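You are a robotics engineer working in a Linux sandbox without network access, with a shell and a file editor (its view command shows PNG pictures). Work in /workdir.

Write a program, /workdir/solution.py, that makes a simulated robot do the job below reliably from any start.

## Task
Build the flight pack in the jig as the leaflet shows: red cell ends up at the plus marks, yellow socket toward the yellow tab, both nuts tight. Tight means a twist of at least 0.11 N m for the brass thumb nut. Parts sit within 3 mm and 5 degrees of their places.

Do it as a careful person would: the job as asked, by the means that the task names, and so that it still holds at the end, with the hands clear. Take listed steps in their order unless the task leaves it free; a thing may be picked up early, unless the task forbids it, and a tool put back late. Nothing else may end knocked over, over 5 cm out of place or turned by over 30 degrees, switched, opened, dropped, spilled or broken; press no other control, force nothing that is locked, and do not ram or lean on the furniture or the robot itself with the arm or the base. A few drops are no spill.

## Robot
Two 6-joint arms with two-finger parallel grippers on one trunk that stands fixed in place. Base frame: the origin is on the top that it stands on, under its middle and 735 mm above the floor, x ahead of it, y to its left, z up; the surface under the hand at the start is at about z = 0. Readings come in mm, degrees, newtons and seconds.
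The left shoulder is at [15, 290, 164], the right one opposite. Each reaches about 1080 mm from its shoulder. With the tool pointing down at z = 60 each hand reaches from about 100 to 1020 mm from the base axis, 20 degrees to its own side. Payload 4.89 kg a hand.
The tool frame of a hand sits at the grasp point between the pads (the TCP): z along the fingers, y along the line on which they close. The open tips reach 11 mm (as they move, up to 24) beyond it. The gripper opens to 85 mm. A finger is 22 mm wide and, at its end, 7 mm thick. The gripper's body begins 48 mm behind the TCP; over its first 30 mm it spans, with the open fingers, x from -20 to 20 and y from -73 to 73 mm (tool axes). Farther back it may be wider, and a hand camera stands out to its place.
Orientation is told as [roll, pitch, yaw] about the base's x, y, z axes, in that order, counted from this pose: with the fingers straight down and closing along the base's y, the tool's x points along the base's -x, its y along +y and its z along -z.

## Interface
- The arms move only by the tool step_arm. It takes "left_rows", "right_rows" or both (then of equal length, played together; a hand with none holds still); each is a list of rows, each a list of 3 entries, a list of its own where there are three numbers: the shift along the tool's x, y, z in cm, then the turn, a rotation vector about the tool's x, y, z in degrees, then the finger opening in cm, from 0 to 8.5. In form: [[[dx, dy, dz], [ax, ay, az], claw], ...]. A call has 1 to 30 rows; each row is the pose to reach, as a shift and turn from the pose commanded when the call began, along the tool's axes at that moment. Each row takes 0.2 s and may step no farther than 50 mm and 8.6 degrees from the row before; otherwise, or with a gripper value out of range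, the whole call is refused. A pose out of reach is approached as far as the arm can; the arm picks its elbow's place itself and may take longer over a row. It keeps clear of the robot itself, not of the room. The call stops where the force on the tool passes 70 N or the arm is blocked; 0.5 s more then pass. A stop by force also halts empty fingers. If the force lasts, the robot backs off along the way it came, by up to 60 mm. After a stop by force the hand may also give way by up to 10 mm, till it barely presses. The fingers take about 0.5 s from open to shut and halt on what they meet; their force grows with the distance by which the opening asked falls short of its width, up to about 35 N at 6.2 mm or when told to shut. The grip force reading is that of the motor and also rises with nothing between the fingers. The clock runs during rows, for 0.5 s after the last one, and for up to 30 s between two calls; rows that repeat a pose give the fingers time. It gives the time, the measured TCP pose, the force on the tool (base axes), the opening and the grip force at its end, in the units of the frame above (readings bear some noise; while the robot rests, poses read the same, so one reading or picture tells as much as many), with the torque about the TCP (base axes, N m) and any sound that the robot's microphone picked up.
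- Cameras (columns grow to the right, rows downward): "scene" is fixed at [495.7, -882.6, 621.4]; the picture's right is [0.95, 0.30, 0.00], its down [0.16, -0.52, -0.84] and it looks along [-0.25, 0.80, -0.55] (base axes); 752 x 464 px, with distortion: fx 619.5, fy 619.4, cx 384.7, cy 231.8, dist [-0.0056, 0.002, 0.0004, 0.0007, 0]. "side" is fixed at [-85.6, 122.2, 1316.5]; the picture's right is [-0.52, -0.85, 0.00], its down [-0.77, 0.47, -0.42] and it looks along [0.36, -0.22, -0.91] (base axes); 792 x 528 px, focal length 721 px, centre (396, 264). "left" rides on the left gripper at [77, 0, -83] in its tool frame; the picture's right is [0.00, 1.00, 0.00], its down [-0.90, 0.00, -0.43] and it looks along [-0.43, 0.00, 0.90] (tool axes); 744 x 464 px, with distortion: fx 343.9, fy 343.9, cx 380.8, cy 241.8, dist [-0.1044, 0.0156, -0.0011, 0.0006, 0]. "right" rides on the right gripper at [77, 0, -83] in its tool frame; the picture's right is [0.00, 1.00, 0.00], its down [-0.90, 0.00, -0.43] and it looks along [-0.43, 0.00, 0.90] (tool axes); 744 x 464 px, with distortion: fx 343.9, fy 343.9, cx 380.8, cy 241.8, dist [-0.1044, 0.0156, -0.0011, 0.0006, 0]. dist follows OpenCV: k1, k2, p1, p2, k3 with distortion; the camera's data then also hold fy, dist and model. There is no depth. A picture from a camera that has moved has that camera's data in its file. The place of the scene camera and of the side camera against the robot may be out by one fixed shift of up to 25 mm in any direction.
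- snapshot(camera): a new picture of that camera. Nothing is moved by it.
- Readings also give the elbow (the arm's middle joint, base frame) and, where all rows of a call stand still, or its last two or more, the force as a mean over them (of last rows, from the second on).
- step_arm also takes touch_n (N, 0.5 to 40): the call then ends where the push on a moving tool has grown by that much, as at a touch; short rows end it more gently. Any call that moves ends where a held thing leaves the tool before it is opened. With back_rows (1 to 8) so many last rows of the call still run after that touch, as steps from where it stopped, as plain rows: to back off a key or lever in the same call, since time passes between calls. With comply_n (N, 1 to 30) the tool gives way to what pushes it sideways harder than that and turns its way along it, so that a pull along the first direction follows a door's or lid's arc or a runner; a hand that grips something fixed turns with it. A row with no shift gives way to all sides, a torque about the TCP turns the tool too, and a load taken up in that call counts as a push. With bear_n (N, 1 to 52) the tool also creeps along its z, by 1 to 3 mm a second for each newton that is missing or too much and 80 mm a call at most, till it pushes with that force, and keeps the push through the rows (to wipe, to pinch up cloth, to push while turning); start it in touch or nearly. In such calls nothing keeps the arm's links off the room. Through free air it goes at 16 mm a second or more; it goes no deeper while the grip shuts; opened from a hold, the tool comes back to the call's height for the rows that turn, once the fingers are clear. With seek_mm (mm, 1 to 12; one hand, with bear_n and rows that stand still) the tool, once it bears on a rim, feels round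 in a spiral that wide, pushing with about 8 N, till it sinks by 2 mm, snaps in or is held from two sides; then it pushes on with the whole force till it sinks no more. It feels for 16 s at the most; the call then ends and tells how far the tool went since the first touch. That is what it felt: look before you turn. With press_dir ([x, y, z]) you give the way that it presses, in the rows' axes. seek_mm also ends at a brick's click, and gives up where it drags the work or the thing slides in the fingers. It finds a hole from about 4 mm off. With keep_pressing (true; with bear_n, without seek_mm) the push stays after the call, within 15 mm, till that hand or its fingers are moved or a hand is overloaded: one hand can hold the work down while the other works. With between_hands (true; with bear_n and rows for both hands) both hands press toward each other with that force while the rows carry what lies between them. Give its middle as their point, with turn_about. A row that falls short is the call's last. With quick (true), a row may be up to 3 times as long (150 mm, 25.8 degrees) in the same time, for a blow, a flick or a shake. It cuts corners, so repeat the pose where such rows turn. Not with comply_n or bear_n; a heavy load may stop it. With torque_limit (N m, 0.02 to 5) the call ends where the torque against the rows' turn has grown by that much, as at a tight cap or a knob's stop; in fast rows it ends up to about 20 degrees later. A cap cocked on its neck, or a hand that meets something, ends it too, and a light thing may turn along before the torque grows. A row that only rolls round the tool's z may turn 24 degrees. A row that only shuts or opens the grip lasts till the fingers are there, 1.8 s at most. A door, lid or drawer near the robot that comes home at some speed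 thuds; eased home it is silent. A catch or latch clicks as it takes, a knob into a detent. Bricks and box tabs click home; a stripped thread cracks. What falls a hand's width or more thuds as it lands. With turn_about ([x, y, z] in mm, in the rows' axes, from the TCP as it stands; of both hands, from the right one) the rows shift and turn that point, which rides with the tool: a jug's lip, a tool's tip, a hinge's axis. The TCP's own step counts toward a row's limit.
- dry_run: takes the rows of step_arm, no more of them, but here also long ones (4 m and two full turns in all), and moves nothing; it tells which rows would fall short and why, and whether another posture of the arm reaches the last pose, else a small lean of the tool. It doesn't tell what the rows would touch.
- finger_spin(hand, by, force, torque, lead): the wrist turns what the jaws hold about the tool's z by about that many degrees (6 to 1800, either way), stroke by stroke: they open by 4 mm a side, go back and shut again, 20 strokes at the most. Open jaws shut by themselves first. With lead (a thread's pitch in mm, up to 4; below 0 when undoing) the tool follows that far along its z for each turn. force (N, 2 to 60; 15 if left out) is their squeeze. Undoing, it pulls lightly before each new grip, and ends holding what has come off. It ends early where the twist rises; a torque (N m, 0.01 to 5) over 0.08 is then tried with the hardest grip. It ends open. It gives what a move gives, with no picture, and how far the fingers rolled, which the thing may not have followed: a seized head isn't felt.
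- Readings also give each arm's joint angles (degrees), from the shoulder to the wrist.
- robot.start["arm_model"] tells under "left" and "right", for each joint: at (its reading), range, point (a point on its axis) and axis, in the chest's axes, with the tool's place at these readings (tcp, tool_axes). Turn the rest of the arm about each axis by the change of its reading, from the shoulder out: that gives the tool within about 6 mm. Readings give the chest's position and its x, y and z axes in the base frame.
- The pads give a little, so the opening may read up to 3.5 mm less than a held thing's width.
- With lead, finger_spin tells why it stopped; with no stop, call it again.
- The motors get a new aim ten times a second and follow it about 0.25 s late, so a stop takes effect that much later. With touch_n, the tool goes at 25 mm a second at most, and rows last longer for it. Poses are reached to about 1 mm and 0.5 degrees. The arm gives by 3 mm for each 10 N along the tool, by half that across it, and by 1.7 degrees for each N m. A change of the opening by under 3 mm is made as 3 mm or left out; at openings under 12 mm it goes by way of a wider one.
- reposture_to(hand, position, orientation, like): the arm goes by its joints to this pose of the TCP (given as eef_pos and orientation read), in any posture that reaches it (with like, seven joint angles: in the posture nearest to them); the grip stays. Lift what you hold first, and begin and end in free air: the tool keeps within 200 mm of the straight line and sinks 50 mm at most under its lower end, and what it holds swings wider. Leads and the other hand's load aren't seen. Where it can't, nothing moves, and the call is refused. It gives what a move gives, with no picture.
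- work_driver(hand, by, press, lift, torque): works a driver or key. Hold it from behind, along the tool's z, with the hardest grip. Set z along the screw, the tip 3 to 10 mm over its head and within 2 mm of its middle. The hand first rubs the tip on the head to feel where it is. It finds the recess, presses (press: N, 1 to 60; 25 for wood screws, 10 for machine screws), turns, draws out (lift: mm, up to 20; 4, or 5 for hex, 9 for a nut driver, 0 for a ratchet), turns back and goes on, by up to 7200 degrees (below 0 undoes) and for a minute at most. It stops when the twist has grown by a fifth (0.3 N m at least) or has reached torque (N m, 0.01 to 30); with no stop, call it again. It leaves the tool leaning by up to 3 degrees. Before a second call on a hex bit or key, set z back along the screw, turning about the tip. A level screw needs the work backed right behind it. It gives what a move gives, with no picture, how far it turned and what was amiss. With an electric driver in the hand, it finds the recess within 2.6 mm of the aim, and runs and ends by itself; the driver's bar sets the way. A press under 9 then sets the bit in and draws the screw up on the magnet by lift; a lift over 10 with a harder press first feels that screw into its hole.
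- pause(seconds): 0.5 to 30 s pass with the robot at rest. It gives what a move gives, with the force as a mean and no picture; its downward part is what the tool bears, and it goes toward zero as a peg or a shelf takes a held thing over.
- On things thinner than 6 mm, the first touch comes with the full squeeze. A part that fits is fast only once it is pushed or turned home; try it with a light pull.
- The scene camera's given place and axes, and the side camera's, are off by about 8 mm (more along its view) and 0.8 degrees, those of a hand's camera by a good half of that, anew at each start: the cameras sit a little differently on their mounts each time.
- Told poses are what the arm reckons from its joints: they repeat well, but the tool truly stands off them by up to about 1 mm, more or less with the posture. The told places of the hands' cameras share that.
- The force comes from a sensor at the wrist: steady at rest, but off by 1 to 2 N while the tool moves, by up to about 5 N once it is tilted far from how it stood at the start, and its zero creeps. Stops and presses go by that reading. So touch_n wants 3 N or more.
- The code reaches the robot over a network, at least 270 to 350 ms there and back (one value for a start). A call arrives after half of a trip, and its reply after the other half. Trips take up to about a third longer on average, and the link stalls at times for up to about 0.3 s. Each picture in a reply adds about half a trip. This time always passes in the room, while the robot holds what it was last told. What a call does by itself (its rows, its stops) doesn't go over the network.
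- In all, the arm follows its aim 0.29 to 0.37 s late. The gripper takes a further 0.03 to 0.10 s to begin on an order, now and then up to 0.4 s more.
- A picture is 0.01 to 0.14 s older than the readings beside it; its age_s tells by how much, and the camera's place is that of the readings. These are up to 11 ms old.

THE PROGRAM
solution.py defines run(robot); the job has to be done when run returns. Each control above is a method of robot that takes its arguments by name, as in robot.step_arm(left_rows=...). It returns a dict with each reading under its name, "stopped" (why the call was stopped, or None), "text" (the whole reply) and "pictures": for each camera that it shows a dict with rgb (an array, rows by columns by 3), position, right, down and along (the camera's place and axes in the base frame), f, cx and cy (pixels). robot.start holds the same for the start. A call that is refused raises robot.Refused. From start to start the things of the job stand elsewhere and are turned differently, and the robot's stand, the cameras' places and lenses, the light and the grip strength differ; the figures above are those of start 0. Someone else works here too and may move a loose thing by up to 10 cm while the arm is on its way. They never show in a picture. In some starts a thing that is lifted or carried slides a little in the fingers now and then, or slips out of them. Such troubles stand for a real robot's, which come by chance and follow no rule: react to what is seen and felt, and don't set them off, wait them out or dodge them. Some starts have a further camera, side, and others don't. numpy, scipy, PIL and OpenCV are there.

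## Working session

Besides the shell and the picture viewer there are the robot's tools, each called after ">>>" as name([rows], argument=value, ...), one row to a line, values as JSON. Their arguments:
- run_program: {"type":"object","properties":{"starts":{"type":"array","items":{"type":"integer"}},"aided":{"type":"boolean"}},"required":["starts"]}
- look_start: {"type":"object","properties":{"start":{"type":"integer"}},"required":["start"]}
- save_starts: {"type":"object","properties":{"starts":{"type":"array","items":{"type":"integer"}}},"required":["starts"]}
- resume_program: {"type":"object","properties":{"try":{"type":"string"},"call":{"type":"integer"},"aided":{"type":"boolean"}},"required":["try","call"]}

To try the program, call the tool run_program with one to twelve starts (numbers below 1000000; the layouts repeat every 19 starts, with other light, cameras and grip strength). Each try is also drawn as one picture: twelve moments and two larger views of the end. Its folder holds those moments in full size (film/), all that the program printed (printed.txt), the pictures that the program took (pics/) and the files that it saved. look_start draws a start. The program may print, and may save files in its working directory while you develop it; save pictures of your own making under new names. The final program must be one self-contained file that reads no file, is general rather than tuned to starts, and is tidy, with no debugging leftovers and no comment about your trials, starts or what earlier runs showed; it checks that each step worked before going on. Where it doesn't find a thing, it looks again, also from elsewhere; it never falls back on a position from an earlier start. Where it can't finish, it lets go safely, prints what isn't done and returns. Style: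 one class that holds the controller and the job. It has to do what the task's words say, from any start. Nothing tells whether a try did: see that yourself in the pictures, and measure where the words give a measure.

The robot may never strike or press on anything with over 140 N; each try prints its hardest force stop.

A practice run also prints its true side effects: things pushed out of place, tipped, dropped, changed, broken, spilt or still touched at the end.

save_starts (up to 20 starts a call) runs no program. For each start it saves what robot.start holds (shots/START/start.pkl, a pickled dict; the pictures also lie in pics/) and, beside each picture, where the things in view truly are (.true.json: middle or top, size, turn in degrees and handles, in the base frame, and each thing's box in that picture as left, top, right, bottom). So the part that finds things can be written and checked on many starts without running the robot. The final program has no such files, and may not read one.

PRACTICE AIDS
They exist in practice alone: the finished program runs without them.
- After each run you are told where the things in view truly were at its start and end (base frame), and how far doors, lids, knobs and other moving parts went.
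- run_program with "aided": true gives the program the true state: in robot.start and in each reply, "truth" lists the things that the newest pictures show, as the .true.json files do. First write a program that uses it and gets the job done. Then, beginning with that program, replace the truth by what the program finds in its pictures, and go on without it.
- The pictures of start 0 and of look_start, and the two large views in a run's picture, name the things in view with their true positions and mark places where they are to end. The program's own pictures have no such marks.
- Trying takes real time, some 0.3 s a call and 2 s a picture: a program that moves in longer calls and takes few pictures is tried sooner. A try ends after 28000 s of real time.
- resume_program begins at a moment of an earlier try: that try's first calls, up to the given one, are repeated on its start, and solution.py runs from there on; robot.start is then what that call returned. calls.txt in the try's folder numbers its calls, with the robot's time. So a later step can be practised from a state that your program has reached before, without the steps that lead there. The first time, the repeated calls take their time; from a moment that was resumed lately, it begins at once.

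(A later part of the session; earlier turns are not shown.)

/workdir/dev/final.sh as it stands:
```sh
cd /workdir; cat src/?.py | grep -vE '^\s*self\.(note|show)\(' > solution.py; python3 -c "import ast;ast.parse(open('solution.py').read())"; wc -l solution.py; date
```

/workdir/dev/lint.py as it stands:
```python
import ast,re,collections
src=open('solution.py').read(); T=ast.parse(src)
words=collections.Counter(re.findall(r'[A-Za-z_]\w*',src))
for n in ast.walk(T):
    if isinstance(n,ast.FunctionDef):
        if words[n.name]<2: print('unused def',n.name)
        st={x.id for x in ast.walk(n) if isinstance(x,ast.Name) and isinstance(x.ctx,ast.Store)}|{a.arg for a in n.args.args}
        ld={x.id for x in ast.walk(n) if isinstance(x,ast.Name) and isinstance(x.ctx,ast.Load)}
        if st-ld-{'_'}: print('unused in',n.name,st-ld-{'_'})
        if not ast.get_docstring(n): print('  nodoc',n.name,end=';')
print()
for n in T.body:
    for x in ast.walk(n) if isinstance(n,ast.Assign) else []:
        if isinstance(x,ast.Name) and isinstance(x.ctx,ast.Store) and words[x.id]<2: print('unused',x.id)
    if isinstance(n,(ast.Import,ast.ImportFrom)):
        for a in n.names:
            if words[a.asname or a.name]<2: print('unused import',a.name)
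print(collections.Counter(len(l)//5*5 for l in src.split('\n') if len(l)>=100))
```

```bash
cd /workdir; sh dev/final.sh; python3 dev/lint.py; wc solution.py; sed -n 1,420p solution.py
```

```text
1605 solution.py
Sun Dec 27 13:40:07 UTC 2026
  nodoc frame;  nodoc rotation_vector;  nodoc yaw_of;  nodoc tilt_of;  nodoc at_height;  nodoc circle;  nodoc oblong;  nodoc level;  nodoc prism;  nodoc name;  nodoc middle;  nodoc stands;  nodoc ramp;  nodoc disc;unused def run
  nodoc run;  nodoc plan;  nodoc score;unused def __init__
  nodoc __init__;  nodoc is_between_fingers;  nodoc set_fingers;  nodoc loose;unused in points {'self'}
  nodoc points;  nodoc view;  nodoc find_jig;unused in vacant {'self'}
  nodoc look_round;unused in grip_for {'self'}
unused in room {'self'}
  nodoc obstacles;unused in rest_for {'self'}
unused in approach {'self'}
  nodoc way_is_free;  nodoc plan_step;  nodoc let_go;  nodoc build;  nodoc misfit;  nodoc cost;  nodoc is_handy;  nodoc goal;
Counter({100: 53, 105: 37, 110: 19, 115: 3})
 1605  9985 82298 solution.py
"""Build the flight pack in its jig, with two arms and their hand cameras.

Lengths are in mm and angles in degrees. Poses are 4 x 4 matrices in the base frame. A part's own
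frame has its origin under its middle, z up, and x toward its yellow mark, tab, socket or window.
"""
from collections import namedtuple
from functools import lru_cache
from itertools import product
from types import SimpleNamespace

import cv2
import numpy as np
from numpy.linalg import inv, norm
from scipy.ndimage import map_coordinates
from scipy.optimize import least_squares
from scipy.spatial import ConvexHull, cKDTree
from scipy.spatial.transform import Rotation


# ---------------------------------------------------------------------------------------- geometry

def frame(x=0.0, y=0.0, z=0.0, roll=0.0, pitch=0.0, yaw=0.0):
    pose = np.eye(4)
    pose[:3, :3] = Rotation.from_euler("xyz", [roll, pitch, yaw], degrees=True).as_matrix()
    pose[:3, 3] = x, y, z
    return pose


def carry(pose, points):
    """Points of the pose's own frame, told in the frame in which the pose is given."""
    return np.asarray(points, float) @ pose[:3, :3].T + pose[:3, 3]


def nudge(pose, step, hinge=None):
    """The pose shifted by step[:3] and turned by step[3:], along and about the axes of the hinge.

    Without a hinge these are the base's axes, through the pose's origin.
    """
    hinge = frame(*pose[:3, 3]) if hinge is None else hinge
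    move = frame(*step[:3])
    move[:3, :3] = Rotation.from_rotvec(step[3:], degrees=True).as_matrix()
    return hinge @ move @ inv(hinge) @ pose


def rotation_vector(matrix):
    return Rotation.from_matrix(matrix[:3, :3]).as_rotvec(degrees=True)


def difference(start, end):
    """The step with which nudge takes start to end."""
    return np.r_[end[:3, 3] - start[:3, 3], rotation_vector(end[:3, :3] @ start[:3, :3].T)]


def yaw_of(pose):
    return np.degrees(np.arctan2(pose[1, 0], pose[0, 0]))


def tilt_of(pose):
    return np.degrees(np.arccos(np.clip(pose[2, 2], -1, 1)))


def at_height(pose, z):
    return frame(z=z - pose[2, 3]) @ pose


def circle(diameter, x=0.0, y=0.0, corners=24):
    angle = np.linspace(0, 2 * np.pi, corners, endpoint=False)
    return np.c_[np.cos(angle), np.sin(angle)] * diameter / 2 * (1 + 3.3 / corners ** 2) + (x, y)


def oblong(length, width, radius=0.0, x=0.0, y=0.0):
    angle = np.radians([a + b for a in (0, 90, 180, 270) for b in (0, 30, 60, 90)])
    corners = np.repeat([(1, 1), (-1, 1), (-1, -1), (1, -1)], 4, axis=0)
    inner = corners * (length / 2 - radius, width / 2 - radius)
    return inner + radius * np.c_[np.cos(angle), np.sin(angle)] + (x, y)


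def level(outline, z):
    return np.c_[outline, np.full(len(outline), z)]


def mark(outline, z):
    """A flat outline on a part: it shows in pictures and hides nothing."""
    return SimpleNamespace(corners=level(outline, z), planes=None)


def solid(corners):
    """A convex piece of a part: its outline shows in pictures and it hides what is behind it."""
    corners = np.array(corners, float)
    planes = np.unique(ConvexHull(corners).equations.round(5), axis=0)
    return SimpleNamespace(corners=corners, planes=planes)


def prism(outline, bottom, top):
    return solid(np.r_[level(outline, bottom), level(outline, top)])


def turned(*profile, at=(0, 0)):
    """A round solid, by its diameter at several heights."""
    return solid(np.concatenate([level(circle(diameter, *at), z) for diameter, z in profile]))


def hides(piece, eye, points):
    """Which of the points the solid piece hides from the eye; all in the piece's frame."""
    near = piece.planes[:, :3] @ eye + piece.planes[:, 3] + 0.15
    far = points @ piece.planes[:, :3].T + piece.planes[:, 3] + 0.15
    crossing = near / np.where(near == far, 1e-9, near - far)
    enters = np.where((near > 0) & (far <= 0), crossing, 0).max(axis=1)
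    leaves = np.where((near <= 0) & (far > 0), crossing, 1).min(axis=1)
    return (enters < leaves) & ~((near > 0) & (far > 0)).any(axis=1)


# --------------------------------------------------------------------------------------- the parts

PLUS_POCKETS = [(-23.2, -11.6), (0.0, 11.6), (23.2, -11.6)]
MINUS_POCKETS = [(-23.2, 11.6), (0.0, -11.6), (23.2, 11.6)]
STUDS = [(-43.6, 0.0), (43.6, 0.0)]
RINGS = list(product((-52.0, 0.0, 52.0), (-30.0, 30.0)))
JIG_TOP, STAND_TOP = 12.0, 5.0
POCKET_FLOOR, BLOCK_TOP, FLANGE_TOP, STUD_TOP = 5.0, 28.0, 11.0, 98.0
CELL_LENGTH, COVER_HEIGHT, NUT_HEIGHT = 70.0, 75.0, 18.0
FENCE = [(0, JIG_TOP), (7.9, JIG_TOP), (7.9, JIG_TOP + 10), (2, JIG_TOP + 10), (0, JIG_TOP + 8)]

SHAPES = {
    "jig": [
        prism(oblong(189, 109, 5), JIG_TOP - 1, JIG_TOP),
        mark(oblong(12, 16, x=74.2), JIG_TOP),
        *[mark(circle(9, x, y, 12), JIG_TOP + 0.5) for x in (-82.05, 82.05) for y in (-43.05, 43.05)],
        *[solid([(x, side * (28.13 + out), z) for x in (-58.55, 58.55) for out, z in FENCE])
          for side in (-1, 1)],
        *[solid([(side * (55.66 + out), y, z) for y in ends for out, z in FENCE])
          for side, ends in ((-1, (-28, 28)), (1, (-28, -8.6)), (1, (8.6, 28)))]],
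    "carrier": [
        prism(oblong(110, 55, 3), 0, FLANGE_TOP),
        prism(oblong(104, 49, 2), FLANGE_TOP, BLOCK_TOP),
        prism(oblong(10, 12, 1, x=61), 0, 10),
        *[mark(circle(22, *place), BLOCK_TOP) for place in PLUS_POCKETS + MINUS_POCKETS],
        *[turned((5, BLOCK_TOP), (5, STUD_TOP - 1.6), (2.5, STUD_TOP), at=place) for place in STUDS]],
    "plus": [turned((19.5, 0), (20.7, 0.6), (20.7, 59.8)), turned((21.3, 59.8), (21.3, 68.2), (19.5, 69)),
             mark(circle(8.3, corners=12), 69.7)],
    "minus": [turned((19.5, 1), (21.3, 1.8), (21.3, 10.2)), turned((20.7, 10.2), (20.7, 69.4), (19.5, 70)),
              mark(circle(19.4), 70)],
    "board": [
        prism(oblong(100.5, 46, 3), 0, 2),
        prism(oblong(25.7, 13.4, 1.5, x=14), 2, 15),
        *[mark(circle(3.4, x, corners=12), 15) for x in (9, 19)],
        *[mark(circle(6.15, *place, 12), 2) for place in STUDS]],
    "cover": [
        prism(oblong(110, 55, 3), 0, COVER_HEIGHT),
        mark(oblong(110, 55, 3), COVER_HEIGHT),
        mark(oblong(105, 50), 0),
        mark(oblong(28.8, 16.8, x=14), COVER_HEIGHT),
        *[mark(circle(6.5, *place, 12), COVER_HEIGHT) for place in STUDS]],
    "nut": [prism(circle(17), 0, NUT_HEIGHT), mark(circle(17), NUT_HEIGHT),
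            mark(circle(5.4, corners=12), NUT_HEIGHT)],
    "stand": [
        prism(oblong(150, 100, 5), 0, STAND_TOP),
        *[prism(circle(28.5, *place), STAND_TOP, 23) for place in RINGS]],
    "leaflet": [solid([(x, y, z) for y in (-210, 210)
                       for x, z in ((0, 0), (173, 259), (193, 259), (193, 0))])],
    "trunk": [prism(circle(90), 0, 95), prism(oblong(150, 56, 5), 90, 106)],
}


@lru_cache(maxsize=None)
def skin(kind):
    """Points all over the solid pieces of a part, a few mm apart."""
    spacing = 10.0 if kind == "leaflet" else 3.0
    points = []
    for piece in SHAPES[kind]:
        if piece.planes is None:
            continue
        for a, b, c in piece.corners[ConvexHull(piece.corners).simplices]:
            count = int(max(norm(a - b), norm(b - c), norm(c - a)) / spacing) + 2
            u, v = np.tril_indices(count)
            points.append(a + (np.outer(u, b - a) + np.outer(v, c - b)) / (count - 1))
    points = np.concatenate(points)
    return points[np.unique((points / spacing).round(), axis=0, return_index=True)[1]]


CELLS, ROUND = ("plus", "minus"), ("plus", "minus", "nut")
NAMES = {"plus": "red-up cell", "minus": "red-down cell"}
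OTHER_WAY_UP = {"plus": "minus", "minus": "plus", "nut": "nut"}


def name(kind):
    return NAMES.get(kind, kind)


def thing(kind, pose, fixed=False):
    """Something on the table. A fixed thing is part of the pack or is never to be moved."""
    return SimpleNamespace(kind=kind, pose=pose, fixed=fixed)


def middle(part):
    return carry(part.pose, skin(part.kind).mean(axis=0))


def stands(part):
    return tilt_of(part.pose) < 4


def resting(kind, roll=0, pitch=0, yaw=0):
    """The pose of a part that is turned like this and rests on the table at the origin."""
    turn = frame(0, 0, 0, roll, pitch, yaw)
    points = carry(turn, skin(kind))
    return frame(*-points.mean(axis=0)[:2], -points[:, 2].min()) @ turn


def relabel(part):
    """Tell a round part's pose from its other end. Gives the change, in the part's frame."""
    change = frame(z=NUT_HEIGHT if part.kind == "nut" else CELL_LENGTH, roll=180)
    part.kind, part.pose = OTHER_WAY_UP[part.kind], part.pose @ change
    return change


def straighten(part):
    """Tell a round part's pose from its lower end, with y level, and upright if it nearly is."""
    if tilt_of(part.pose) > 90:
        relabel(part)
    (x, y, _), half = part.pose[:3, 2], (NUT_HEIGHT if part.kind == "nut" else CELL_LENGTH) / 2
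    part.pose = frame(*carry(part.pose, (0, 0, half)), pitch=0 if stands(part) else tilt_of(part.pose),
                      yaw=np.degrees(np.arctan2(y, x))) @ frame(z=-half)


def overlap(part, other):
    """The share of a part's core that lies well inside of another thing."""
    core = carry(inv(other.pose), (carry(part.pose, skin(part.kind)) + middle(part)) / 2)
    return np.any([(core @ piece.planes[:, :3].T + piece.planes[:, 3] < -2).all(axis=1)
                   for piece in SHAPES[other.kind] if piece.planes is not None], axis=0).mean()


# --------------------------------------------------------------------------------------- the robot

SIDE = {"left": 1, "right": -1}
DOWN = frame(pitch=180)                             # the tool with its fingers straight down
CAMERA_MOUNT = frame(77, 0, -82.8, roll=-25.48, yaw=90)
WRIST_BACK, WRIST_ASIDE = 242.0, 127.0              # wrist: behind the TCP, beside the arm's plane
WRIST_LENGTH = 100.0                                # from the wrist to the forearm's end
SHOULDER_HEIGHT, SHOULDER_RADIUS = 164.0, 70.0
LONGEST_REACH = 795.0                               # from the shoulder to the forearm's end
TWIST_LIMIT = 168.0
PAD_DEPTH = 6.0                                     # parts are held this far from the finger tips


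def finger_reach(opening):
    """How far the finger tips stand beyond the TCP."""
    return np.interp(opening, (0, 14, 21, 35, 49, 55, 70, 85),
                     (23.7, 24.1, 23.9, 22.9, 20.8, 20.0, 16.2, 10.7))


@lru_cache(maxsize=64)
def gripper_boxes(opening):
    """The hand as boxes in the tool frame, each as its x, y and z range; the fingers come first."""
    gap, tip = opening / 2, finger_reach(opening)
    finger = [((-11, 11), (gap, gap + 7.5), (tip - 7, tip)),
              ((-11, 11), (gap, gap + 13.5), (tip - 38, tip - 7)),
              ((-14, 14), (gap + 2, min(gap + 33, 74)), (tip - 70, tip - 38)),
              ((-20, 20), (gap + 2, 74), (-80, -48))]
    mirrored = [(xs, (-ys[1], -ys[0]), zs) for xs, ys, zs in finger]
    body = [((-20, 20), (-45, 45), (-80, -48)), ((-57, 40), (-74, 74), (-125, -80)),
            ((60, 100), (-16, 16), (-118, -80)), ((-60, 60), (-60, 60), (-300, -125))]
    return np.array(finger + mirrored + body, float)


def underside(pose, boxes):
    """The height of the lowest corner of the boxes of a tool at this pose."""
    return pose[2, 3] + (boxes * pose[2, :3, None]).min(axis=2).sum(axis=1).min()


def clearance(pose, boxes, points):
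    """How near the boxes of a tool at this pose come to the points, up to 30 mm."""
    local = carry(inv(pose), points)
    low, high = boxes[:, :, 0], boxes[:, :, 1]
    local = local[((local > low.min(axis=0) - 30) & (local < high.max(axis=0) + 30)).all(axis=1), None]
    return norm(np.maximum(np.maximum(low - local, local - high), 0), axis=2).min(initial=30.0)


# ------------------------------------------------------------------------------------------ seeing

def project(view, points):
    """The pixels at which a view shows these points."""
    x, y, depth = carry(inv(view.camera), points).T
    x, y = x / np.maximum(depth, 1), y / np.maximum(depth, 1)
    k1, k2, p1, p2, k3 = view.lens["dist"]
    r2 = np.minimum(x * x + y * y, 2.5)
    gain = 1 + r2 * (k1 + r2 * (k2 + r2 * k3))
    u = x * gain + 2 * p1 * x * y + p2 * (r2 + 2 * x * x)
    v = y * gain + 2 * p2 * x * y + p1 * (r2 + 2 * y * y)
    return np.c_[view.lens["f"] * u + view.lens["cx"], view.lens["fy"] * v + view.lens["cy"]]


def sample(image, pixels):
    """The image's values at an array of pixels; zero outside of it."""
    pixels = np.clip(pixels, -9, 9999).astype(np.float32)
    if pixels.ndim == 2:
        return cv2.remap(image, pixels[None], None, cv2.INTER_LINEAR)[0]
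    return cv2.remap(image, pixels, None, cv2.INTER_LINEAR)


def set_mount(view, mount):
    """Put the view's camera on its hand and note which pixels the fingers leave free."""
    view.camera = view.tool @ mount
    view.free = np.zeros(view.image.shape[:2], np.float32)
    view.free[6:-24, 6:-6] = 1
    for ranges in gripper_boxes(view.opening)[:8]:
        pixels = project(view, carry(view.tool, list(product(*(ranges + (-1.2, 1.2))))))
        cv2.fillConvexPoly(view.free, cv2.convexHull(pixels.astype(np.int32)), 0)


def table_colour(views):
    """The colour that the bare table has in these views of one camera."""
    table = level(list(product(range(150, 500, 10), range(-350, 350, 10))), 0)
    colours = []
    for view in views:
        pixels = project(view, table)
        colours.append(sample(view.image, pixels)[sample(view.free, pixels) == 1])
    colours = np.concatenate(colours)
    brightness = np.median(colours.mean(axis=1))
    usable = (colours.max(axis=1) < 252) & (colours.mean(axis=1) > 0.7 * brightness)
    colours = colours[usable] if usable.sum() > 100 else colours
    return brightness * np.median(colours / colours.mean(axis=1, keepdims=True), axis=0)


def ramp(values, none, full):
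    return np.clip((values - none) / (full - none), 0, 1)


def colour_maps(values, table):
    """How much each pixel looks like each of the parts' colours, judged against the table's."""
    r, g, b = np.log((values + 6) / (table + 6)).astype(np.float32).T
    warm, cool, light = r - g, b - g, np.maximum(np.maximum(r, g), b)
    maps = {
        "orange": ramp(warm, 0.15, 0.35) * ramp(cool, 0.0, -0.15),
        "red": ramp(warm, 0.25, 0.55) * ramp(cool + 0.25 * warm, -0.2, 0.0),
        "green": ramp(warm, -0.15, -0.35) * ramp(cool, 0.3, 0.15),
        "blue": ramp(cool - warm, 0.4, 0.7) * ramp(cool, 0.15, 0.3),
        "yellow": ramp(cool, -0.15, -0.45) * ramp(warm, 0.5, 0.35) * ramp(warm, -0.2, -0.05),
        "dark": ramp(np.maximum(r, g), -0.25, -0.6) * ramp(cool - warm, 0.75, 0.45),
        "pale": ramp(cool, 0.04, 0.12) * ramp(light, -0.6, -0.4) * ramp(cool - warm, 0.6, 0.4)}
    maps["cell"] = np.maximum(maps["green"], maps["red"])
    maps["brass"] = np.maximum(maps["yellow"], ramp(np.minimum(r, g), 0.12, 0.3))
    return maps


def patch(length, width, x=0.0, y=0.0, hole=(0, 0)):
    """Points that fill an oblong, leaving out a smaller oblong in its middle."""
    points = np.array(list(product(np.arange(-length / 2, length / 2 + 0.1, 1.0),
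                                   np.arange(-width / 2, width / 2 + 0.1, 1.0))))
    return points[(2 * abs(points) >= hole).any(axis=1)] + (x, y)


def disc(diameter, hole=0.0):
    points = patch(diameter, diameter)
    return points[(2 * norm(points, axis=1) <= diameter) & (2 * norm(points, axis=1) >= hole)]


def block(colour, length, width, height):
    """The look of a plain box."""
    inner, outer = patch(length - 4, width - 4), patch(length + 20, width + 20, hole=(length + 4, width + 4))
    return [(colour, z, weight, points) for weight, points in ((0.5, inner), (-0.5, outer)) for z in (height, 3)]


# What each thing looks like from above: (colour, height, weight, where in its own frame).
LOOKS = {
    "jig": [("blue", 21, 0.8, patch(124, 70, hole=(114, 60))), ("blue", 12, -1.0, patch(84, 30)),
            ("blue", 12, -0.5, patch(186, 106, hole=(156, 92))), ("yellow", 12, 0.3, patch(8, 12, 74))],
    "leaflet": [("orange", 53, 0.4, patch(16, 36, 35, 99)), ("orange", 37, 0.4, patch(12, 54, 25, -102)),
                ("orange", 121, 0.1, patch(12, 24, 81, 49)), ("pale", 12, 0.4, patch(8, 400, 8)),
                ("pale", 0, -0.4, patch(8, 400, -12))],
    "stand": [("blue", 5, 1.0, patch(144, 94)), ("blue", 5, -1.0, patch(176, 126, hole=(160, 110)))],
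    "carrier": [("dark", 26, 0.8, patch(100, 46)), ("dark", 26, -0.8, patch(140, 86, hole=(120, 66))),
                ("yellow", 8, 0.3, patch(6, 8, 61))],
    "carrier on its side": block("dark", 110, 30, 52) + [("yellow", 28, 0.6, patch(6, 30, 61))],
    "cover": [("orange", z, weight, points) for z in (75, 3) for weight, points in (
        (0.5, patch(106, 52, hole=(64, 22) if z == 75 else (86, 32))), (-0.5, patch(130, 76, hole=(114, 60))))]
    + [("dark", 75, 0.3, patch(24, 14, 14)), ("dark", 75, -0.3, patch(24, 14, -14))],
    "cover on its side": block("orange", 110, 75, 55),
    "cover on its end": block("orange", 75, 55, 110),
    "board": [("green", 2, 0.8, patch(96, 42, hole=(64, 22))), ("yellow", 14, 0.4, patch(20, 10, 14)),
              ("green", 2, -0.8, patch(124, 70, hole=(108, 54)))],
    "upright": [("cell", 28, 0.35, disc(14)), ("cell", 44, 0.35, disc(14)), ("cell", 60, 0.4, disc(14)),
                ("cell", 52, -0.6, disc(44, 30))],
    "lying": [("green", 12, 0.7, patch(52, 14, -5)), ("red", 12, 0.4, patch(6, 14, 30)),
              ("cell", 12, -0.8, patch(96, 46, hole=(80, 30)))],
    "nut": [("brass", 14, 0.7, disc(14, 6)), ("yellow", 11, 0.4, disc(12)), ("brass", 11, -1.0, disc(44, 28))],
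}
GRID = 3.0


def plan_views(views, tables, area):
    """A function that gives the mean of a colour over the views on the level plane at a height."""
    xs, ys = np.meshgrid(np.arange(*area[0], GRID), np.arange(*area[1], GRID))

    @lru_cache(maxsize=None)
    def plan(colour, z):
        total, count = np.zeros((2, *xs.shape), np.float32)
        for view in views:
            lens = view.lens
            to_camera = (inv(view.camera) @ frame(xs[0, 0], ys[0, 0], z))[:3, [0, 1, 3]] * (GRID, GRID, 1)
            matrix = np.array([(lens["f"], 0, lens["cx"]), (0, lens["fy"], lens["cy"]), (0, 0, 1)])
            pixels = cv2.initUndistortRectifyMap(matrix, np.array(lens["dist"], float), inv(to_camera),
                                                 np.eye(3), xs.shape[::-1], cv2.CV_32FC2)[0]
            free = sample(view.free, pixels) == 1
            total[free] += colour_maps(sample(view.image, pixels)[free], tables[view.hand])[colour]
            count += free
        return total / np.maximum(count, min(2, len(views)))

    plan.places = np.stack([xs, ys], axis=2)
    return plan


def search(plan, look, yaws, allowed):
    """The places where a look fits best, as (score, pose on the table), the best one first."""
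    scores = []
    for yaw in yaws:
        score = 0.0
        for colour, z, weight, points in LOOKS[look]:
            cells = (points @ frame(yaw=yaw)[:2, :2].T / GRID).round().astype(int)
            half = abs(cells).max()
```

```bash
cd /workdir; sed -n 440,456p runs/036_start3003/log.txt | cut -c1-250; grep -n "#" runs/036_start3003/log.txt | tail -22 | cut -c1-200
```

```text
327:405 951s pack jig #79 0.68 [-0.09 -0.17  0.   -0.   -0.    0.04]
328:405 951s pack carrier #80 0.62 [ 0.16  0.01 -0.    0.    0.    0.08]
331:409 962s held cover #81 0.86 [-0.05 -0.08 -0.2   0.02  0.05 -0.02]
334:412 966s check cover #82 0.88 [ 0.32  0.17 -0.46  0.21  0.1  -0.06]
337:417 974s sight nut #83 0.76 [-0.46 -0.04  0.    0.   -0.    0.  ]
339:419 981s sight nut #84 0.87 [-0.01 -0.44 -0.    0.    0.   -0.  ]
341:421 984s sight nut #85 0.82 [ 0.36 -0.01 -0.   -0.    0.    0.  ]
343:426 993s held nut #86 0.9 [ 1.37 -0.34 -2.16 -0.03  1.22 -0.01]
346:428 995s pack jig #87 0.56 [ 0.11 -0.06 -0.   -0.   -0.   -0.02]
347:428 995s pack carrier #88 0.57 [ 0.04 -0.04  0.   -0.    0.   -0.  ]
350:432 1000s held nut #89 0.87 [-0.02 -0.15  0.04 -0.    0.04 -0.  ]
357:443 1169s check nut #90 0.79 [ 0.22 -0.82  0.96  0.07  0.01 -0.  ]
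360:447 1179s sight nut #91 0.79 [-1.11  0.08  0.   -0.    0.   -0.  ]
362:449 1186s sight nut #92 0.0 [0. 0. 0. 0. 0. 0.]
388:557 1469s sight nut #93 0.81 [ 0.53 -0.01 -0.   -0.   -0.   -0.  ]
390:559 1476s sight nut #94 0.81 [ 0.01 -0.59 -0.    0.    0.    0.  ]
392:561 1480s sight nut #95 0.85 [-0.63 -0.04 -0.   -0.    0.   -0.  ]
394:566 1488s held nut #96 0.91 [ 0.62 -0.37 -1.65 -0.03  2.02 -0.  ]
397:568 1490s pack jig #97 0.66 [ 0.15  0.02 -0.   -0.    0.   -0.06]
398:568 1490s pack carrier #98 0.5 [ 0.09 -0.41 -0.    0.    0.    0.04]
401:572 1496s held nut #99 0.88 [-0.01  0.07  0.16  0.    0.04  0.  ]
408:585 1665s check nut #100 0.85 [ 0.62 -0.31 -0.43  0.02  0.12  0.  ]
```

```bash
cd /workdir; sed -n 420,860p solution.py
```

```text
            half = abs(cells).max()
            kernel = np.zeros((2 * half + 1, 2 * half + 1), np.float32)
            np.add.at(kernel, (cells[:, 1] + half, cells[:, 0] + half), weight / len(cells))
            score = score + cv2.filter2D(plan(colour, z), -1, kernel, borderType=cv2.BORDER_CONSTANT)
        scores.append(score)
    best = np.max(scores, axis=0) * allowed
    peaks = np.argwhere((best == cv2.dilate(best, np.ones((9, 9)))) & (best > 0.35))
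    turn = np.argmax(scores, axis=0)
    found = [(best[i, j], frame(*plan.places[i, j], yaw=yaws[turn[i, j]])) for i, j in peaks]
    return sorted(found, key=lambda entry: -entry[0])


def without(view, things):
    """The view, less the pixels that these things fill."""
    free = view.free.copy()
    for one in things:
        for piece in SHAPES[one.kind]:
            pixels = project(view, carry(one.pose, piece.corners)).clip(-999, 1999)
            cv2.fillConvexPoly(free, cv2.convexHull(pixels.astype(np.int32)), 0)
    return SimpleNamespace(**{**vars(view), "free": cv2.erode(free, None)})


def rummage(plan, look, taken):
    """The poses, at any height and tilt, in which a look fits best.

    taken holds points on the things that are known; the space under them is left out.
    """
    origin, spacing = np.r_[plan.places[0, 0], 0], np.array((GRID, GRID, 2 * GRID))
    floor = np.zeros(plan.places.shape[1::-1], np.float32)
    cells = ((taken - origin) / spacing).round().astype(int)[:, :2]
    within = ((cells >= 0) & (cells < floor.shape)).all(axis=1)
    np.maximum.at(floor, tuple(cells[within].T), taken[within, 2])
    floor = cv2.morphologyEx(floor, cv2.MORPH_CLOSE, None)
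    volumes = {colour: np.dstack([plan(colour, z).T * (z > floor - 3) for z in np.arange(0, 200, spacing[2])])
               for colour, _, _, _ in LOOKS[look]}
    random, count = np.random.default_rng(0), 1200
    colour, height, _, _ = LOOKS[look][0]
    probes = [(volumes[colour], weight, level(random.permutation(points)[:40], z - height))
              for colour, z, weight, points in LOOKS[look]]

    def score(places, turns):
        return sum(weight * map_coordinates(
            volume, (((places - origin)[:, None] + points @ turns.inv().as_matrix()) / spacing).T, order=1
        ).mean(axis=0) for volume, weight, points in probes)

    odds = volumes[colour].astype(float).ravel() ** 4 + 1e-12
    seeds = np.unravel_index(random.choice(len(odds), count, p=odds / odds.sum()), volumes[colour].shape)
    places = origin + np.transpose(seeds) * spacing
    tilt = 50 if look == "lying" else 15
    axes = {"upright": (1, 1, 0), "lying": (0, 1, 1), "nut": (0, 0, 0)}.get(look, (1, 1, 1))
    angles = np.c_[np.zeros(count), random.normal(0, tilt, count), random.uniform(0, 360, count)]
    turns = Rotation.from_euler("xyz", angles * axes, degrees=True)
    scores = score(places, turns)
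    for size in np.geomspace(14, 1, 120):
        new_places = places + random.normal(0, size / 1.5, (count, 3))
        new_turns = turns * Rotation.from_rotvec(random.normal(0, size, (count, 3)) * axes, degrees=True)
        new_scores = score(new_places, new_turns)
        better = new_scores > scores
        places[better], turns[better], scores[better] = new_places[better], new_turns[better], new_scores[better]
    found = []
    for i in np.argsort(-scores):
        pose = frame(*places[i], *turns[i].as_euler("xyz", degrees=True)) @ frame(z=-height)
        if scores[i] > 0.25 and all(norm(difference(pose, other)) > 25 for other in found):
            found.append(pose)
    return found


def outline(view, kind, pose, others):
    """Points along the edges that the view shows of a part, in its frame, and their normals."""
    points, ahead = [], []
    for piece in SHAPES[kind]:
        pixels = project(view, carry(pose, piece.corners))
        if not ((pixels.max(axis=0) > 0) & (pixels.min(axis=0) < view.free.shape[::-1])).all() \
                or abs(pixels).max() > 9999:
            continue
        ring = cv2.convexHull(pixels.astype(np.float32), returnPoints=False)[:, 0]
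        lengths = np.minimum(norm(pixels[np.roll(ring, -1)] - pixels[ring], axis=1), 600)
        travelled = np.r_[0, np.cumsum(lengths)]
        stations = np.arange(1.0, travelled[-1] - 0.1, 2.5)
        corners = piece.corners[np.r_[ring, ring[0]]]
        for result, shift in ((points, 0.0), (ahead, 0.05)):
            result.append(np.stack([np.interp(stations + shift, travelled, c) for c in corners.T], 1))
    if not sum(map(len, points)):
        return np.zeros((0, 3)), np.zeros((0, 2))
    points, ahead = np.concatenate(points), np.concatenate(ahead)
    pixels = project(view, carry(pose, points))
    along = project(view, carry(pose, ahead)) - pixels
    seen = sample(view.free, pixels) == 1
    for other_kind, other_pose in [(kind, pose)] + [(other.kind, other.pose) for other in others]:
        local = carry(inv(other_pose) @ pose, points)
        eye = carry(inv(other_pose), view.camera[:3, 3])
        for piece in SHAPES[other_kind]:
            if piece.planes is not None and seen.any():
                seen[seen] = ~hides(piece, eye, local[seen])
    normals = np.c_[along[:, 1], -along[:, 0]] / (norm(along, axis=1, keepdims=True) + 1e-12)
    return points[seen], normals[seen]


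def edge_profiles(view, pixels, normals, reach):
    """How clear an edge there is, from 0 to 1, at half-pixel steps along each normal."""
    steps = np.arange(-reach - 1, reach + 1.1, 0.5)
    colours = sample(view.image, pixels[:, None] + normals[:, None] * steps[:, None])
    change = norm(colours[:, 4:] - colours[:, :-4], axis=2)
    return change / (change + 8 + 0.12 * colours[:, 2:-2].mean(axis=2))


def crests(profiles):
    """The profiles with all but their peaks set to zero."""
    inner = profiles[:, 1:-1]
    return np.pad(inner * ((inner >= profiles[:, 2:]) & (inner > profiles[:, :-2])), ((0, 0), (1, 1)))


def nearest_edges(profiles):
    """For each profile the offset of its nearest clear edge, in pixels, and whether it has one."""
    offsets = (np.arange(profiles.shape[1]) - profiles.shape[1] // 2) / 2
    peaks = crests(profiles)
    index = (peaks * np.exp(-(offsets / offsets[-1]) ** 2)).argmax(axis=1).clip(1, len(offsets) - 2)
    rows = np.arange(len(index))
    before, top, after = (profiles[rows, index + shift] for shift in (-1, 0, 1))
    fine = np.clip((before - after) / (2 * (before - 2 * top + after) - 1e-9), -1, 1) / 2
    return offsets[index] + fine, peaks[rows, index] > 0.28


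def edge_evidence(views, kind, pose, others, hinge, reach):
    """Edge profiles across a part's outline in all views, and how a nudge moves the outline."""
    profiles, slopes = [np.zeros((0, 4 * reach + 1))], [np.zeros((0, 6))]
    for view in views:
        points, normals = outline(view, kind, pose, others)
        if len(points):
            points = carry(pose, points)
            pixels = project(view, points)
            slope = np.stack([((project(view, points + 0.1 * axis) - pixels) * normals).sum(axis=1)
                              for axis in np.eye(3)], axis=1) / 0.1
            slope = slope @ hinge[:3, :3]
            slopes.append(np.c_[slope, np.radians(np.cross(carry(inv(hinge), points), slope))])
            profiles.append(edge_profiles(view, pixels, normals, reach))
    return np.concatenate(profiles), np.concatenate(slopes)


def fit(views, kind, pose, span, others=(), hinge=None):
    """Lay a part's outline on the edges in the views.

    span tells how far the pose may be out, as the six numbers of a nudge about the hinge. Gives
    the pose and the share of the outline that then lies on an edge.
    """
    span, hinge = np.asarray(span, float), frame(*pose[:3, 3]) if hinge is None else hinge
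    profiles, slopes = edge_evidence(views, kind, pose, others, hinge, 30)
    if len(slopes) < 20:
        return pose, 0.0
    random = np.random.default_rng(0)
    some = random.permutation(len(slopes))[:500]
    peaks, total = crests(profiles[some]).astype(np.float32), np.zeros(6)
    spread = np.sqrt(((slopes * span) ** 2).sum(axis=1).mean())
    for scale in (1.0, 0.3, 0.1):
        blur = np.clip(0.25 * scale * spread, 1.5, 6)
        soft = cv2.GaussianBlur(peaks, (0, 1), blur)
        trials = np.r_[[total], total + random.uniform(-1, 1, (2500, 6)) * span * scale]
        index = (2 * trials @ slopes[some].T + 60.5).astype(int).clip(0, 120)
        total = trials[soft[np.arange(len(some)), index].sum(axis=1).argmax()]
    pose = nudge(pose, total, hinge)
    prior = np.diag(1 / (span / 2 + 1e-4) ** 2)
    for reach in (4, 3, 2):
        profiles, slopes = edge_evidence(views, kind, pose, others, hinge, reach)
        if len(slopes) < 20:
            return pose, 0.0
        offsets, found = nearest_edges(profiles)
        step = np.zeros(6)
        for _ in range(6):
            weights = found / (1 + ((offsets - slopes @ step) / (0.3 * reach)) ** 2) ** 2
            weighted = slopes.T * weights * min(1, 60 / len(slopes))
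            step = np.linalg.solve(weighted @ slopes + prior, weighted @ offsets - prior @ total)
        pose, total = nudge(pose, step, hinge), total + step
    return pose, np.mean(found & (abs(offsets - slopes @ step) < 0.9))


def best(fits):
    """Of several fits the one with the greatest share."""
    return max(fits, key=lambda result: result[1])


# ------------------------------------------------------------------------------------ the controller

ARM_SCATTER = np.diag(np.square((0.3, 0.3, 0.3, 0.15, 0.15, 0.15)))
TRAVEL_HEIGHT = 126.0       # the hand and its load pass over the table at least this high
LOOKOUT_HEIGHT = 225.0      # an empty hand stays this high while a fallen part may lie on the pack
SURVEY = [(290, 130, 20, 0), (330, 260, 15, 18), (470, 270, 10, 20), (460, 80, 10, 0)]
ROUND_ABOUT = [(-135, -20, 50, 220), (-65, 0, -20, 150), (0, -50, 0, 220), (65, 0, 20, 150),
               (135, -20, -50, 190)]
TABLE = ((45, 760), (-640, 640))
SWEEP_OFFSETS = (0, -45, 45, -80)

# What to look for: the kinds, how many there are of them, the share of the outline that leaves no
# doubt, and their looks, each with the turns (roll, pitch, yaw) of the part that give this look.
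Search = namedtuple("Search", "kinds total sure looks")
UPRIGHT = [(0, 0, 0)]
SEARCHES = [
    Search(("leaflet",), 1, 0.0, {"leaflet": UPRIGHT}),
    Search(("stand",), 1, 0.5, {"stand": UPRIGHT}),
    Search(("carrier",), 1, 0.55, {"carrier": UPRIGHT, "carrier on its side": [(100, 0, 0), (-100, 0, 0)]}),
    Search(("cover",), 1, 0.65, {"cover": list(product((0, 180), [0], (0, 180))),
                                 "cover on its side": list(product((90, -90), [0], (0, 180))),
                                 "cover on its end": list(product([0], (90, -90), (0, 180)))}),
    Search(("board",), 1, 0.68, {"board": UPRIGHT + [(180, 0, 0), (180, 0, 180)]}),
    Search(CELLS, 6, 0.6, {"upright": UPRIGHT, "lying": [(0, 90, 0)]}),
    Search(("nut",), 2, 0.72, {"nut": UPRIGHT + [(0, 90, yaw) for yaw in range(0, 180, 30)]})]
YAWS = {"leaflet": range(-42, 43, 3), "upright": [0], "nut": [0]}

# How each part is held: its width there, how far along its x, and the height of the finger tips.
HOLDS = {"carrier": (49.0, 0.0, 13.5), "plus": (21.0, 0.0, 56.0), "minus": (21.0, 0.0, 60.0),
         "board": (13.4, 14.0, 5.0), "cover": (55.0, 0.0, 45.0), "nut": (17.0, 0.0, 9.5)}
LEANS = (0, 12, -12, 22, -22, 32, -32)

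# Where a part can be pinched however it lies: its width there, and a frame whose y runs across it.
CELL_PINCHES = [(21.0, frame(z=z)) for z in (42, 56, 28, 14)] + [(CELL_LENGTH, frame(z=35, roll=90))]
PINCHES = {
    "carrier": [(49.0, frame(x, z=21)) for x in (0, -38, 38)]
    + [(5.0, frame(*place, 52, yaw=90)) for place in STUDS],
    "plus": CELL_PINCHES, "minus": CELL_PINCHES,
    "board": [(13.4, frame(14, z=11)), (46.0, frame(z=1))],
    "cover": [(55.0, frame(x, z=z)) for x in (0, -32, 32) for z in (53, 22)]
    + [(COVER_HEIGHT, frame(x, y, COVER_HEIGHT / 2, roll=90)) for x in (-32, 32) for y in (-18, 18)],
    "nut": [(17.0, frame(z=z)) for z in (9, 13, 5)] + [(NUT_HEIGHT, frame(z=9, roll=90))]}

# How a part can be left on the table if not upright: the turns, by how far they are from that.
# A board that is left leaning comes down on its right side.
LYING = [(1, (0, 90, 0))]
RESTS = {"carrier": [(1, (100, 0, 0)), (1, (-100, 0, 0))], "plus": LYING, "minus": LYING,
         "board": [(1, (0, 60, 0)), (1, (0, -60, 0)), (2, (0, 75, 0)), (2, (0, -75, 0))],
         "nut": LYING + [(2, (180, 0, 0))],
         "cover": [(1, (0, 90, 0)), (1, (0, -90, 0)), (2, (90, 0, 0)), (2, (-90, 0, 0)), (2, (180, 0, 0))]}

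THREAD_PITCH, NUT_TWIST, LEAST_TWIST = 0.8, 0.16, 0.125

# The leaflet's steps: the part, its seat on the carrier, how far above the seat it first meets the
# pack, and how far above it the push ends, because of the next cells or because the thread begins.
Step = namedtuple("Step", "kind place entry rest")
CELL_TOP, COVER_TOP = POCKET_FLOOR + CELL_LENGTH, FLANGE_TOP + COVER_HEIGHT
STEPS = [
    Step("carrier", (0, 0, 0), 10, 0),
    *[Step("plus", (*PLUS_POCKETS[i], POCKET_FLOOR), BLOCK_TOP - POCKET_FLOOR, 0) for i in (1, 0, 2)],
    *[Step("minus", (*place, POCKET_FLOOR), BLOCK_TOP - POCKET_FLOOR, 11) for place in MINUS_POCKETS],
    Step("board", (0, 0, CELL_TOP), STUD_TOP - CELL_TOP, 0),
    Step("cover", (0, 0, FLANGE_TOP), STUD_TOP - FLANGE_TOP, 0),
    *[Step("nut", (*place, COVER_TOP), STUD_TOP - COVER_TOP, 4.5) for place in STUDS]]


@lru_cache(maxsize=None)
def rests(kind):
    """The poses in which a part can be left on the table, each with its rank."""
    return [(0, resting(kind))] + [(rank, resting(kind, *turn) @ frame(yaw=spin)) for rank, turn in RESTS[kind]
                                   for spin in range(0, 360, 30 if kind in ROUND else 360)]


class PackBuilder:
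    """Finds the parts, and fits them one by one in the leaflet's order."""

    def __init__(self, robot):
        self.robot = robot
        self.mishaps = (RuntimeError, ValueError, robot.Refused)
        self.state = robot.start
        self.base = {hand: np.array(robot.start["arm_model"][hand]["point"][0][:2]) for hand in SIDE}
        self.aim = {hand: self.tool(hand) for hand in SIDE}
        self.doubt = {hand: ARM_SCATTER.copy() for hand in SIDE}
        self.miss = np.zeros(6)
        self.opening = {hand: 85.0 for hand in SIDE}
        self.mount = {hand: CAMERA_MOUNT for hand in SIDE}
        self.table = {}
        self.load = {hand: None for hand in SIDE}
        self.things = [thing("trunk", frame(), True)]
        self.jig = self.last_part = self.last_hand = None
        self.failed_picks = []
        self.steps = list(STEPS)

    # ------------------------------------------------------------------------------------ moving

    def tool(self, hand):
        """Where the tool is measured to be."""
        return frame(*self.state[hand + "_eef_pos"], *self.state[hand + "_orientation"]) @ DOWN

    def posture(self, hand, pose):
        """A tool pose as the arm sees it: heading, wrist radius, height, two leans and twist."""
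        x, y = pose[:2, 3] - WRIST_BACK * pose[:2, 2] - self.base[hand]
        radius = max(np.hypot(x, y), WRIST_ASIDE)
        heading = np.degrees(np.arctan2(y, x) + SIDE[hand] * np.arcsin(WRIST_ASIDE / radius))
        turned = Rotation.from_matrix((frame(yaw=-heading) @ pose @ DOWN)[:3, :3])
        return np.r_[heading, radius, pose[2, 3], turned.as_euler("YXZ", degrees=True)]

    def posed(self, hand, posture):
        """The tool pose that belongs to a posture."""
        heading, radius, z, pitch, roll, twist = posture
        pose = frame(yaw=heading) @ frame(roll=roll, pitch=pitch) @ frame(yaw=twist) @ DOWN
        bearing = np.radians(heading) - SIDE[hand] * np.arcsin(WRIST_ASIDE / radius)
        wrist = self.base[hand] + radius * np.array([np.cos(bearing), np.sin(bearing)])
        pose[:3, 3] = *(wrist + WRIST_BACK * pose[:2, 2]), z
        return pose

    def arc(self, hand, start, goal, shares):
        """Poses on the way round the arm's base from start to goal."""
        first, last = self.posture(hand, start), self.posture(hand, goal)
        return [self.posed(hand, first + share * (last - first)) for share in shares]

    def rows(self, hand, poses):
        """The poses as the rows of a call, with turns that count on past half a turn."""
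        rows, before = [], np.zeros(3)
        for pose in poses:
            step = inv(self.aim[hand]) @ pose
            turn = rotation_vector(step)
            before = turn * (1 - 360 / norm(turn)) if norm(turn - before) > 180 else turn
            rows.append([(step[:3, 3] / 10).tolist(), before.tolist(), float(self.opening[hand]) / 10])
        return {hand + "_rows": rows}

    def play(self, hand, poses, **options):
        """Run the poses as one call. Gives the reason why it stopped, if it did."""
        self.state = self.robot.step_arm(**self.rows(hand, poses), **options)
        if self.state["stopped"]:
            self.resume(hand)
        else:
            self.track(hand, poses[-1])
        part = self.load[hand]
        if part:
            part.pose = self.tool(hand) @ part.grip
            if not self.is_between_fingers(hand, part.width):
                self.load[hand] = None
                raise RuntimeError(f"the {name(part.kind)} has slipped out of the fingers")
        return self.state["stopped"]

    def is_between_fingers(self, hand, width):
        return -4.5 < self.state[hand + "_opening"] - width < 3.5

    def resume(self, hand):
        """Take the measured pose for the commanded one, after the robot has changed that itself."""
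        self.aim[hand], self.doubt[hand] = self.tool(hand), ARM_SCATTER.copy()

    def track(self, hand, aim):
        """Keep up with the commanded pose, from which rows count, by a Kalman filter."""
        way = (aim - self.aim[hand])[:3, 3]
        lever = np.eye(6)
        lever[:3, 3:] = np.radians(np.cross(np.eye(3), way)).T
        doubt = lever @ self.doubt[hand] @ lever.T + ARM_SCATTER * 0.01
        gain = doubt @ inv(doubt + ARM_SCATTER) * (norm(way) > 2)
        self.miss = difference(aim, self.tool(hand))
        self.aim[hand], self.doubt[hand] = nudge(aim, gain @ self.miss), doubt - gain @ doubt

    def glide(self, hand, way):
        """Follow a way through free air; way gives the poses for shares from 0 to 1."""
        poses = way(np.linspace(0, 1, 21))
        steps = np.array([difference(a, b) for a, b in zip(poses, poses[1:])])
        stride = 32.0 if self.load[hand] else 45.0
        count = 30 * max(norm(steps[:, :3], axis=1).max() / stride, norm(steps[:, 3:], axis=1).max() / 8)
        legs = int(count / 28) + 1
        eased = np.linspace(0, 1, int(count / legs) + 2)[1:]
        eased = np.r_[eased ** 2 * (3 - 2 * eased), 1]
        for leg in range(legs):
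            if self.play(hand, way((leg + eased) / legs)):
                raise RuntimeError(f"the {hand} hand was stopped: {self.state['stopped']}")
        if norm(self.miss[:3]) > 6 or norm(self.miss[3:]) > 2:
            self.resume(hand)
            raise RuntimeError(f"the {hand} hand did not get to its place")

    def shift(self, hand, goal):
        """Go straight to a pose through free air."""
        start = self.aim[hand]
        self.glide(hand, lambda shares: [nudge(start, share * difference(start, goal)) for share in shares])

    def feel(self, hand, goal, force=5.0):
        """Go straight toward a pose till something is touched. Gives how far short that ends."""
        start, doubt = self.aim[hand], self.doubt[hand]
        way = difference(start, goal)
        count = int(np.clip(norm(way[:3]) / 3, 2, 29))
        stopped = self.play(hand, [nudge(start, way * (i + 1) / count) for i in range(count)], touch_n=force)
        short = (goal - self.tool(hand))[:3, 3] @ way[:3] / norm(way[:3])
        if stopped:
            self.aim[hand] = nudge(start, way * (1 - short / norm(way[:3])))
            self.doubt[hand] = doubt + ARM_SCATTER * 0.2
        return short

    def set_fingers(self, hand, opening):
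        self.opening[hand] = opening
        self.play(hand, [self.aim[hand]] * 3)

    def in_reach(self, hand, goal, over=TRAVEL_HEIGHT):
        """Whether the arm can go round to this far over the goal and down to it."""
        start, above = self.lifted(hand, self.aim[hand]), frame(z=over) @ goal
        way = self.arc(hand, start, above, np.linspace(0, 1, 12)) + [goal]
        return "fall short" not in self.robot.dry_run(**self.rows(hand, way))["text"]

    def boxes(self, hand):
        """The hand and what it holds, as boxes in the tool frame."""
        boxes = gripper_boxes(self.opening[hand])
        if self.load[hand]:
            points = carry(self.load[hand].grip, skin(self.load[hand].kind))
            boxes = np.r_[boxes, [np.c_[points.min(axis=0), points.max(axis=0)]]]
        return boxes

    def lifted(self, hand, pose):
        """The pose, raised if need be till the hand and its load pass over all that stands about."""
        piled = self.points([one for one in self.others(None) if not one.fixed])[:, 2].max(initial=0)
        return frame(z=max(0.0, max(TRAVEL_HEIGHT, piled + 16) - underside(pose, self.boxes(hand)))) @ pose

    def rise(self, hand, least=0.0):
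        """Go straight up, out of the reach of the things on the table."""
        goal = self.lifted(hand, frame(z=least) @ self.aim[hand])
        if goal[2, 3] > self.aim[hand][2, 3] + 2:
            self.shift(hand, goal)

    def travel(self, hand, goal):
        """Rise, go round to above the goal, clear of the leaflet, and come down to it."""
        boxes = self.boxes(hand)
        leaflet = self.points([other for other in self.things if other.kind == "leaflet"])
        start, end = self.lifted(hand, self.aim[hand]), self.lifted(hand, goal)
        for height in range(150, 400, 40):
            between = self.arc(hand, start, end, np.linspace(0.1, 0.9, 9))
            if all(clearance(pose, boxes, leaflet) > 15 for pose in between):
                break
            start, end = (at_height(pose, max(pose[2, 3], height)) for pose in (start, end))
        self.rise(hand, start[2, 3] - self.aim[hand][2, 3])
        self.glide(hand, lambda shares: [self.lifted(hand, pose) for pose in self.arc(hand, start, end, shares)])
        if end[2, 3] > goal[2, 3] + 2:
            self.shift(hand, goal)

    def loose(self):
        return [one for one in self.things if not one.fixed]

    def points(self, things):
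        return np.concatenate([np.zeros((0, 3))] + [carry(one.pose, skin(one.kind)) for one in things])

    def shoulder_is_clear(self, hand, heading, points, margin):
        """Whether the shoulder, which swings low, stays off these points up to this heading."""
        x, y = ((points[:, :2] - self.base[hand]) @ frame(yaw=heading)[:2, :2]).T
        return not ((np.hypot(x, y) < 240) & (x < SHOULDER_RADIUS + margin) & (SIDE[hand] * y < 0)).any()

    def park(self, hand):
        """Fold the arm up high and, once it is known what stands beside it, out to its side."""
        heading = self.posture(hand, self.aim[hand])[0]
        if any(part.kind == "carrier" for part in self.things):
            points = self.points(self.loose())
            headings = SIDE[hand] * np.arange(20, -45, -5)
            heading = next((one for one in headings if self.shoulder_is_clear(hand, one, points, 28)), heading)
        goal = self.posed(hand, (heading, 300, 620, 0, 0, 0))
        if norm(difference(self.aim[hand], goal)) > 10:
            self.travel(hand, goal)
```

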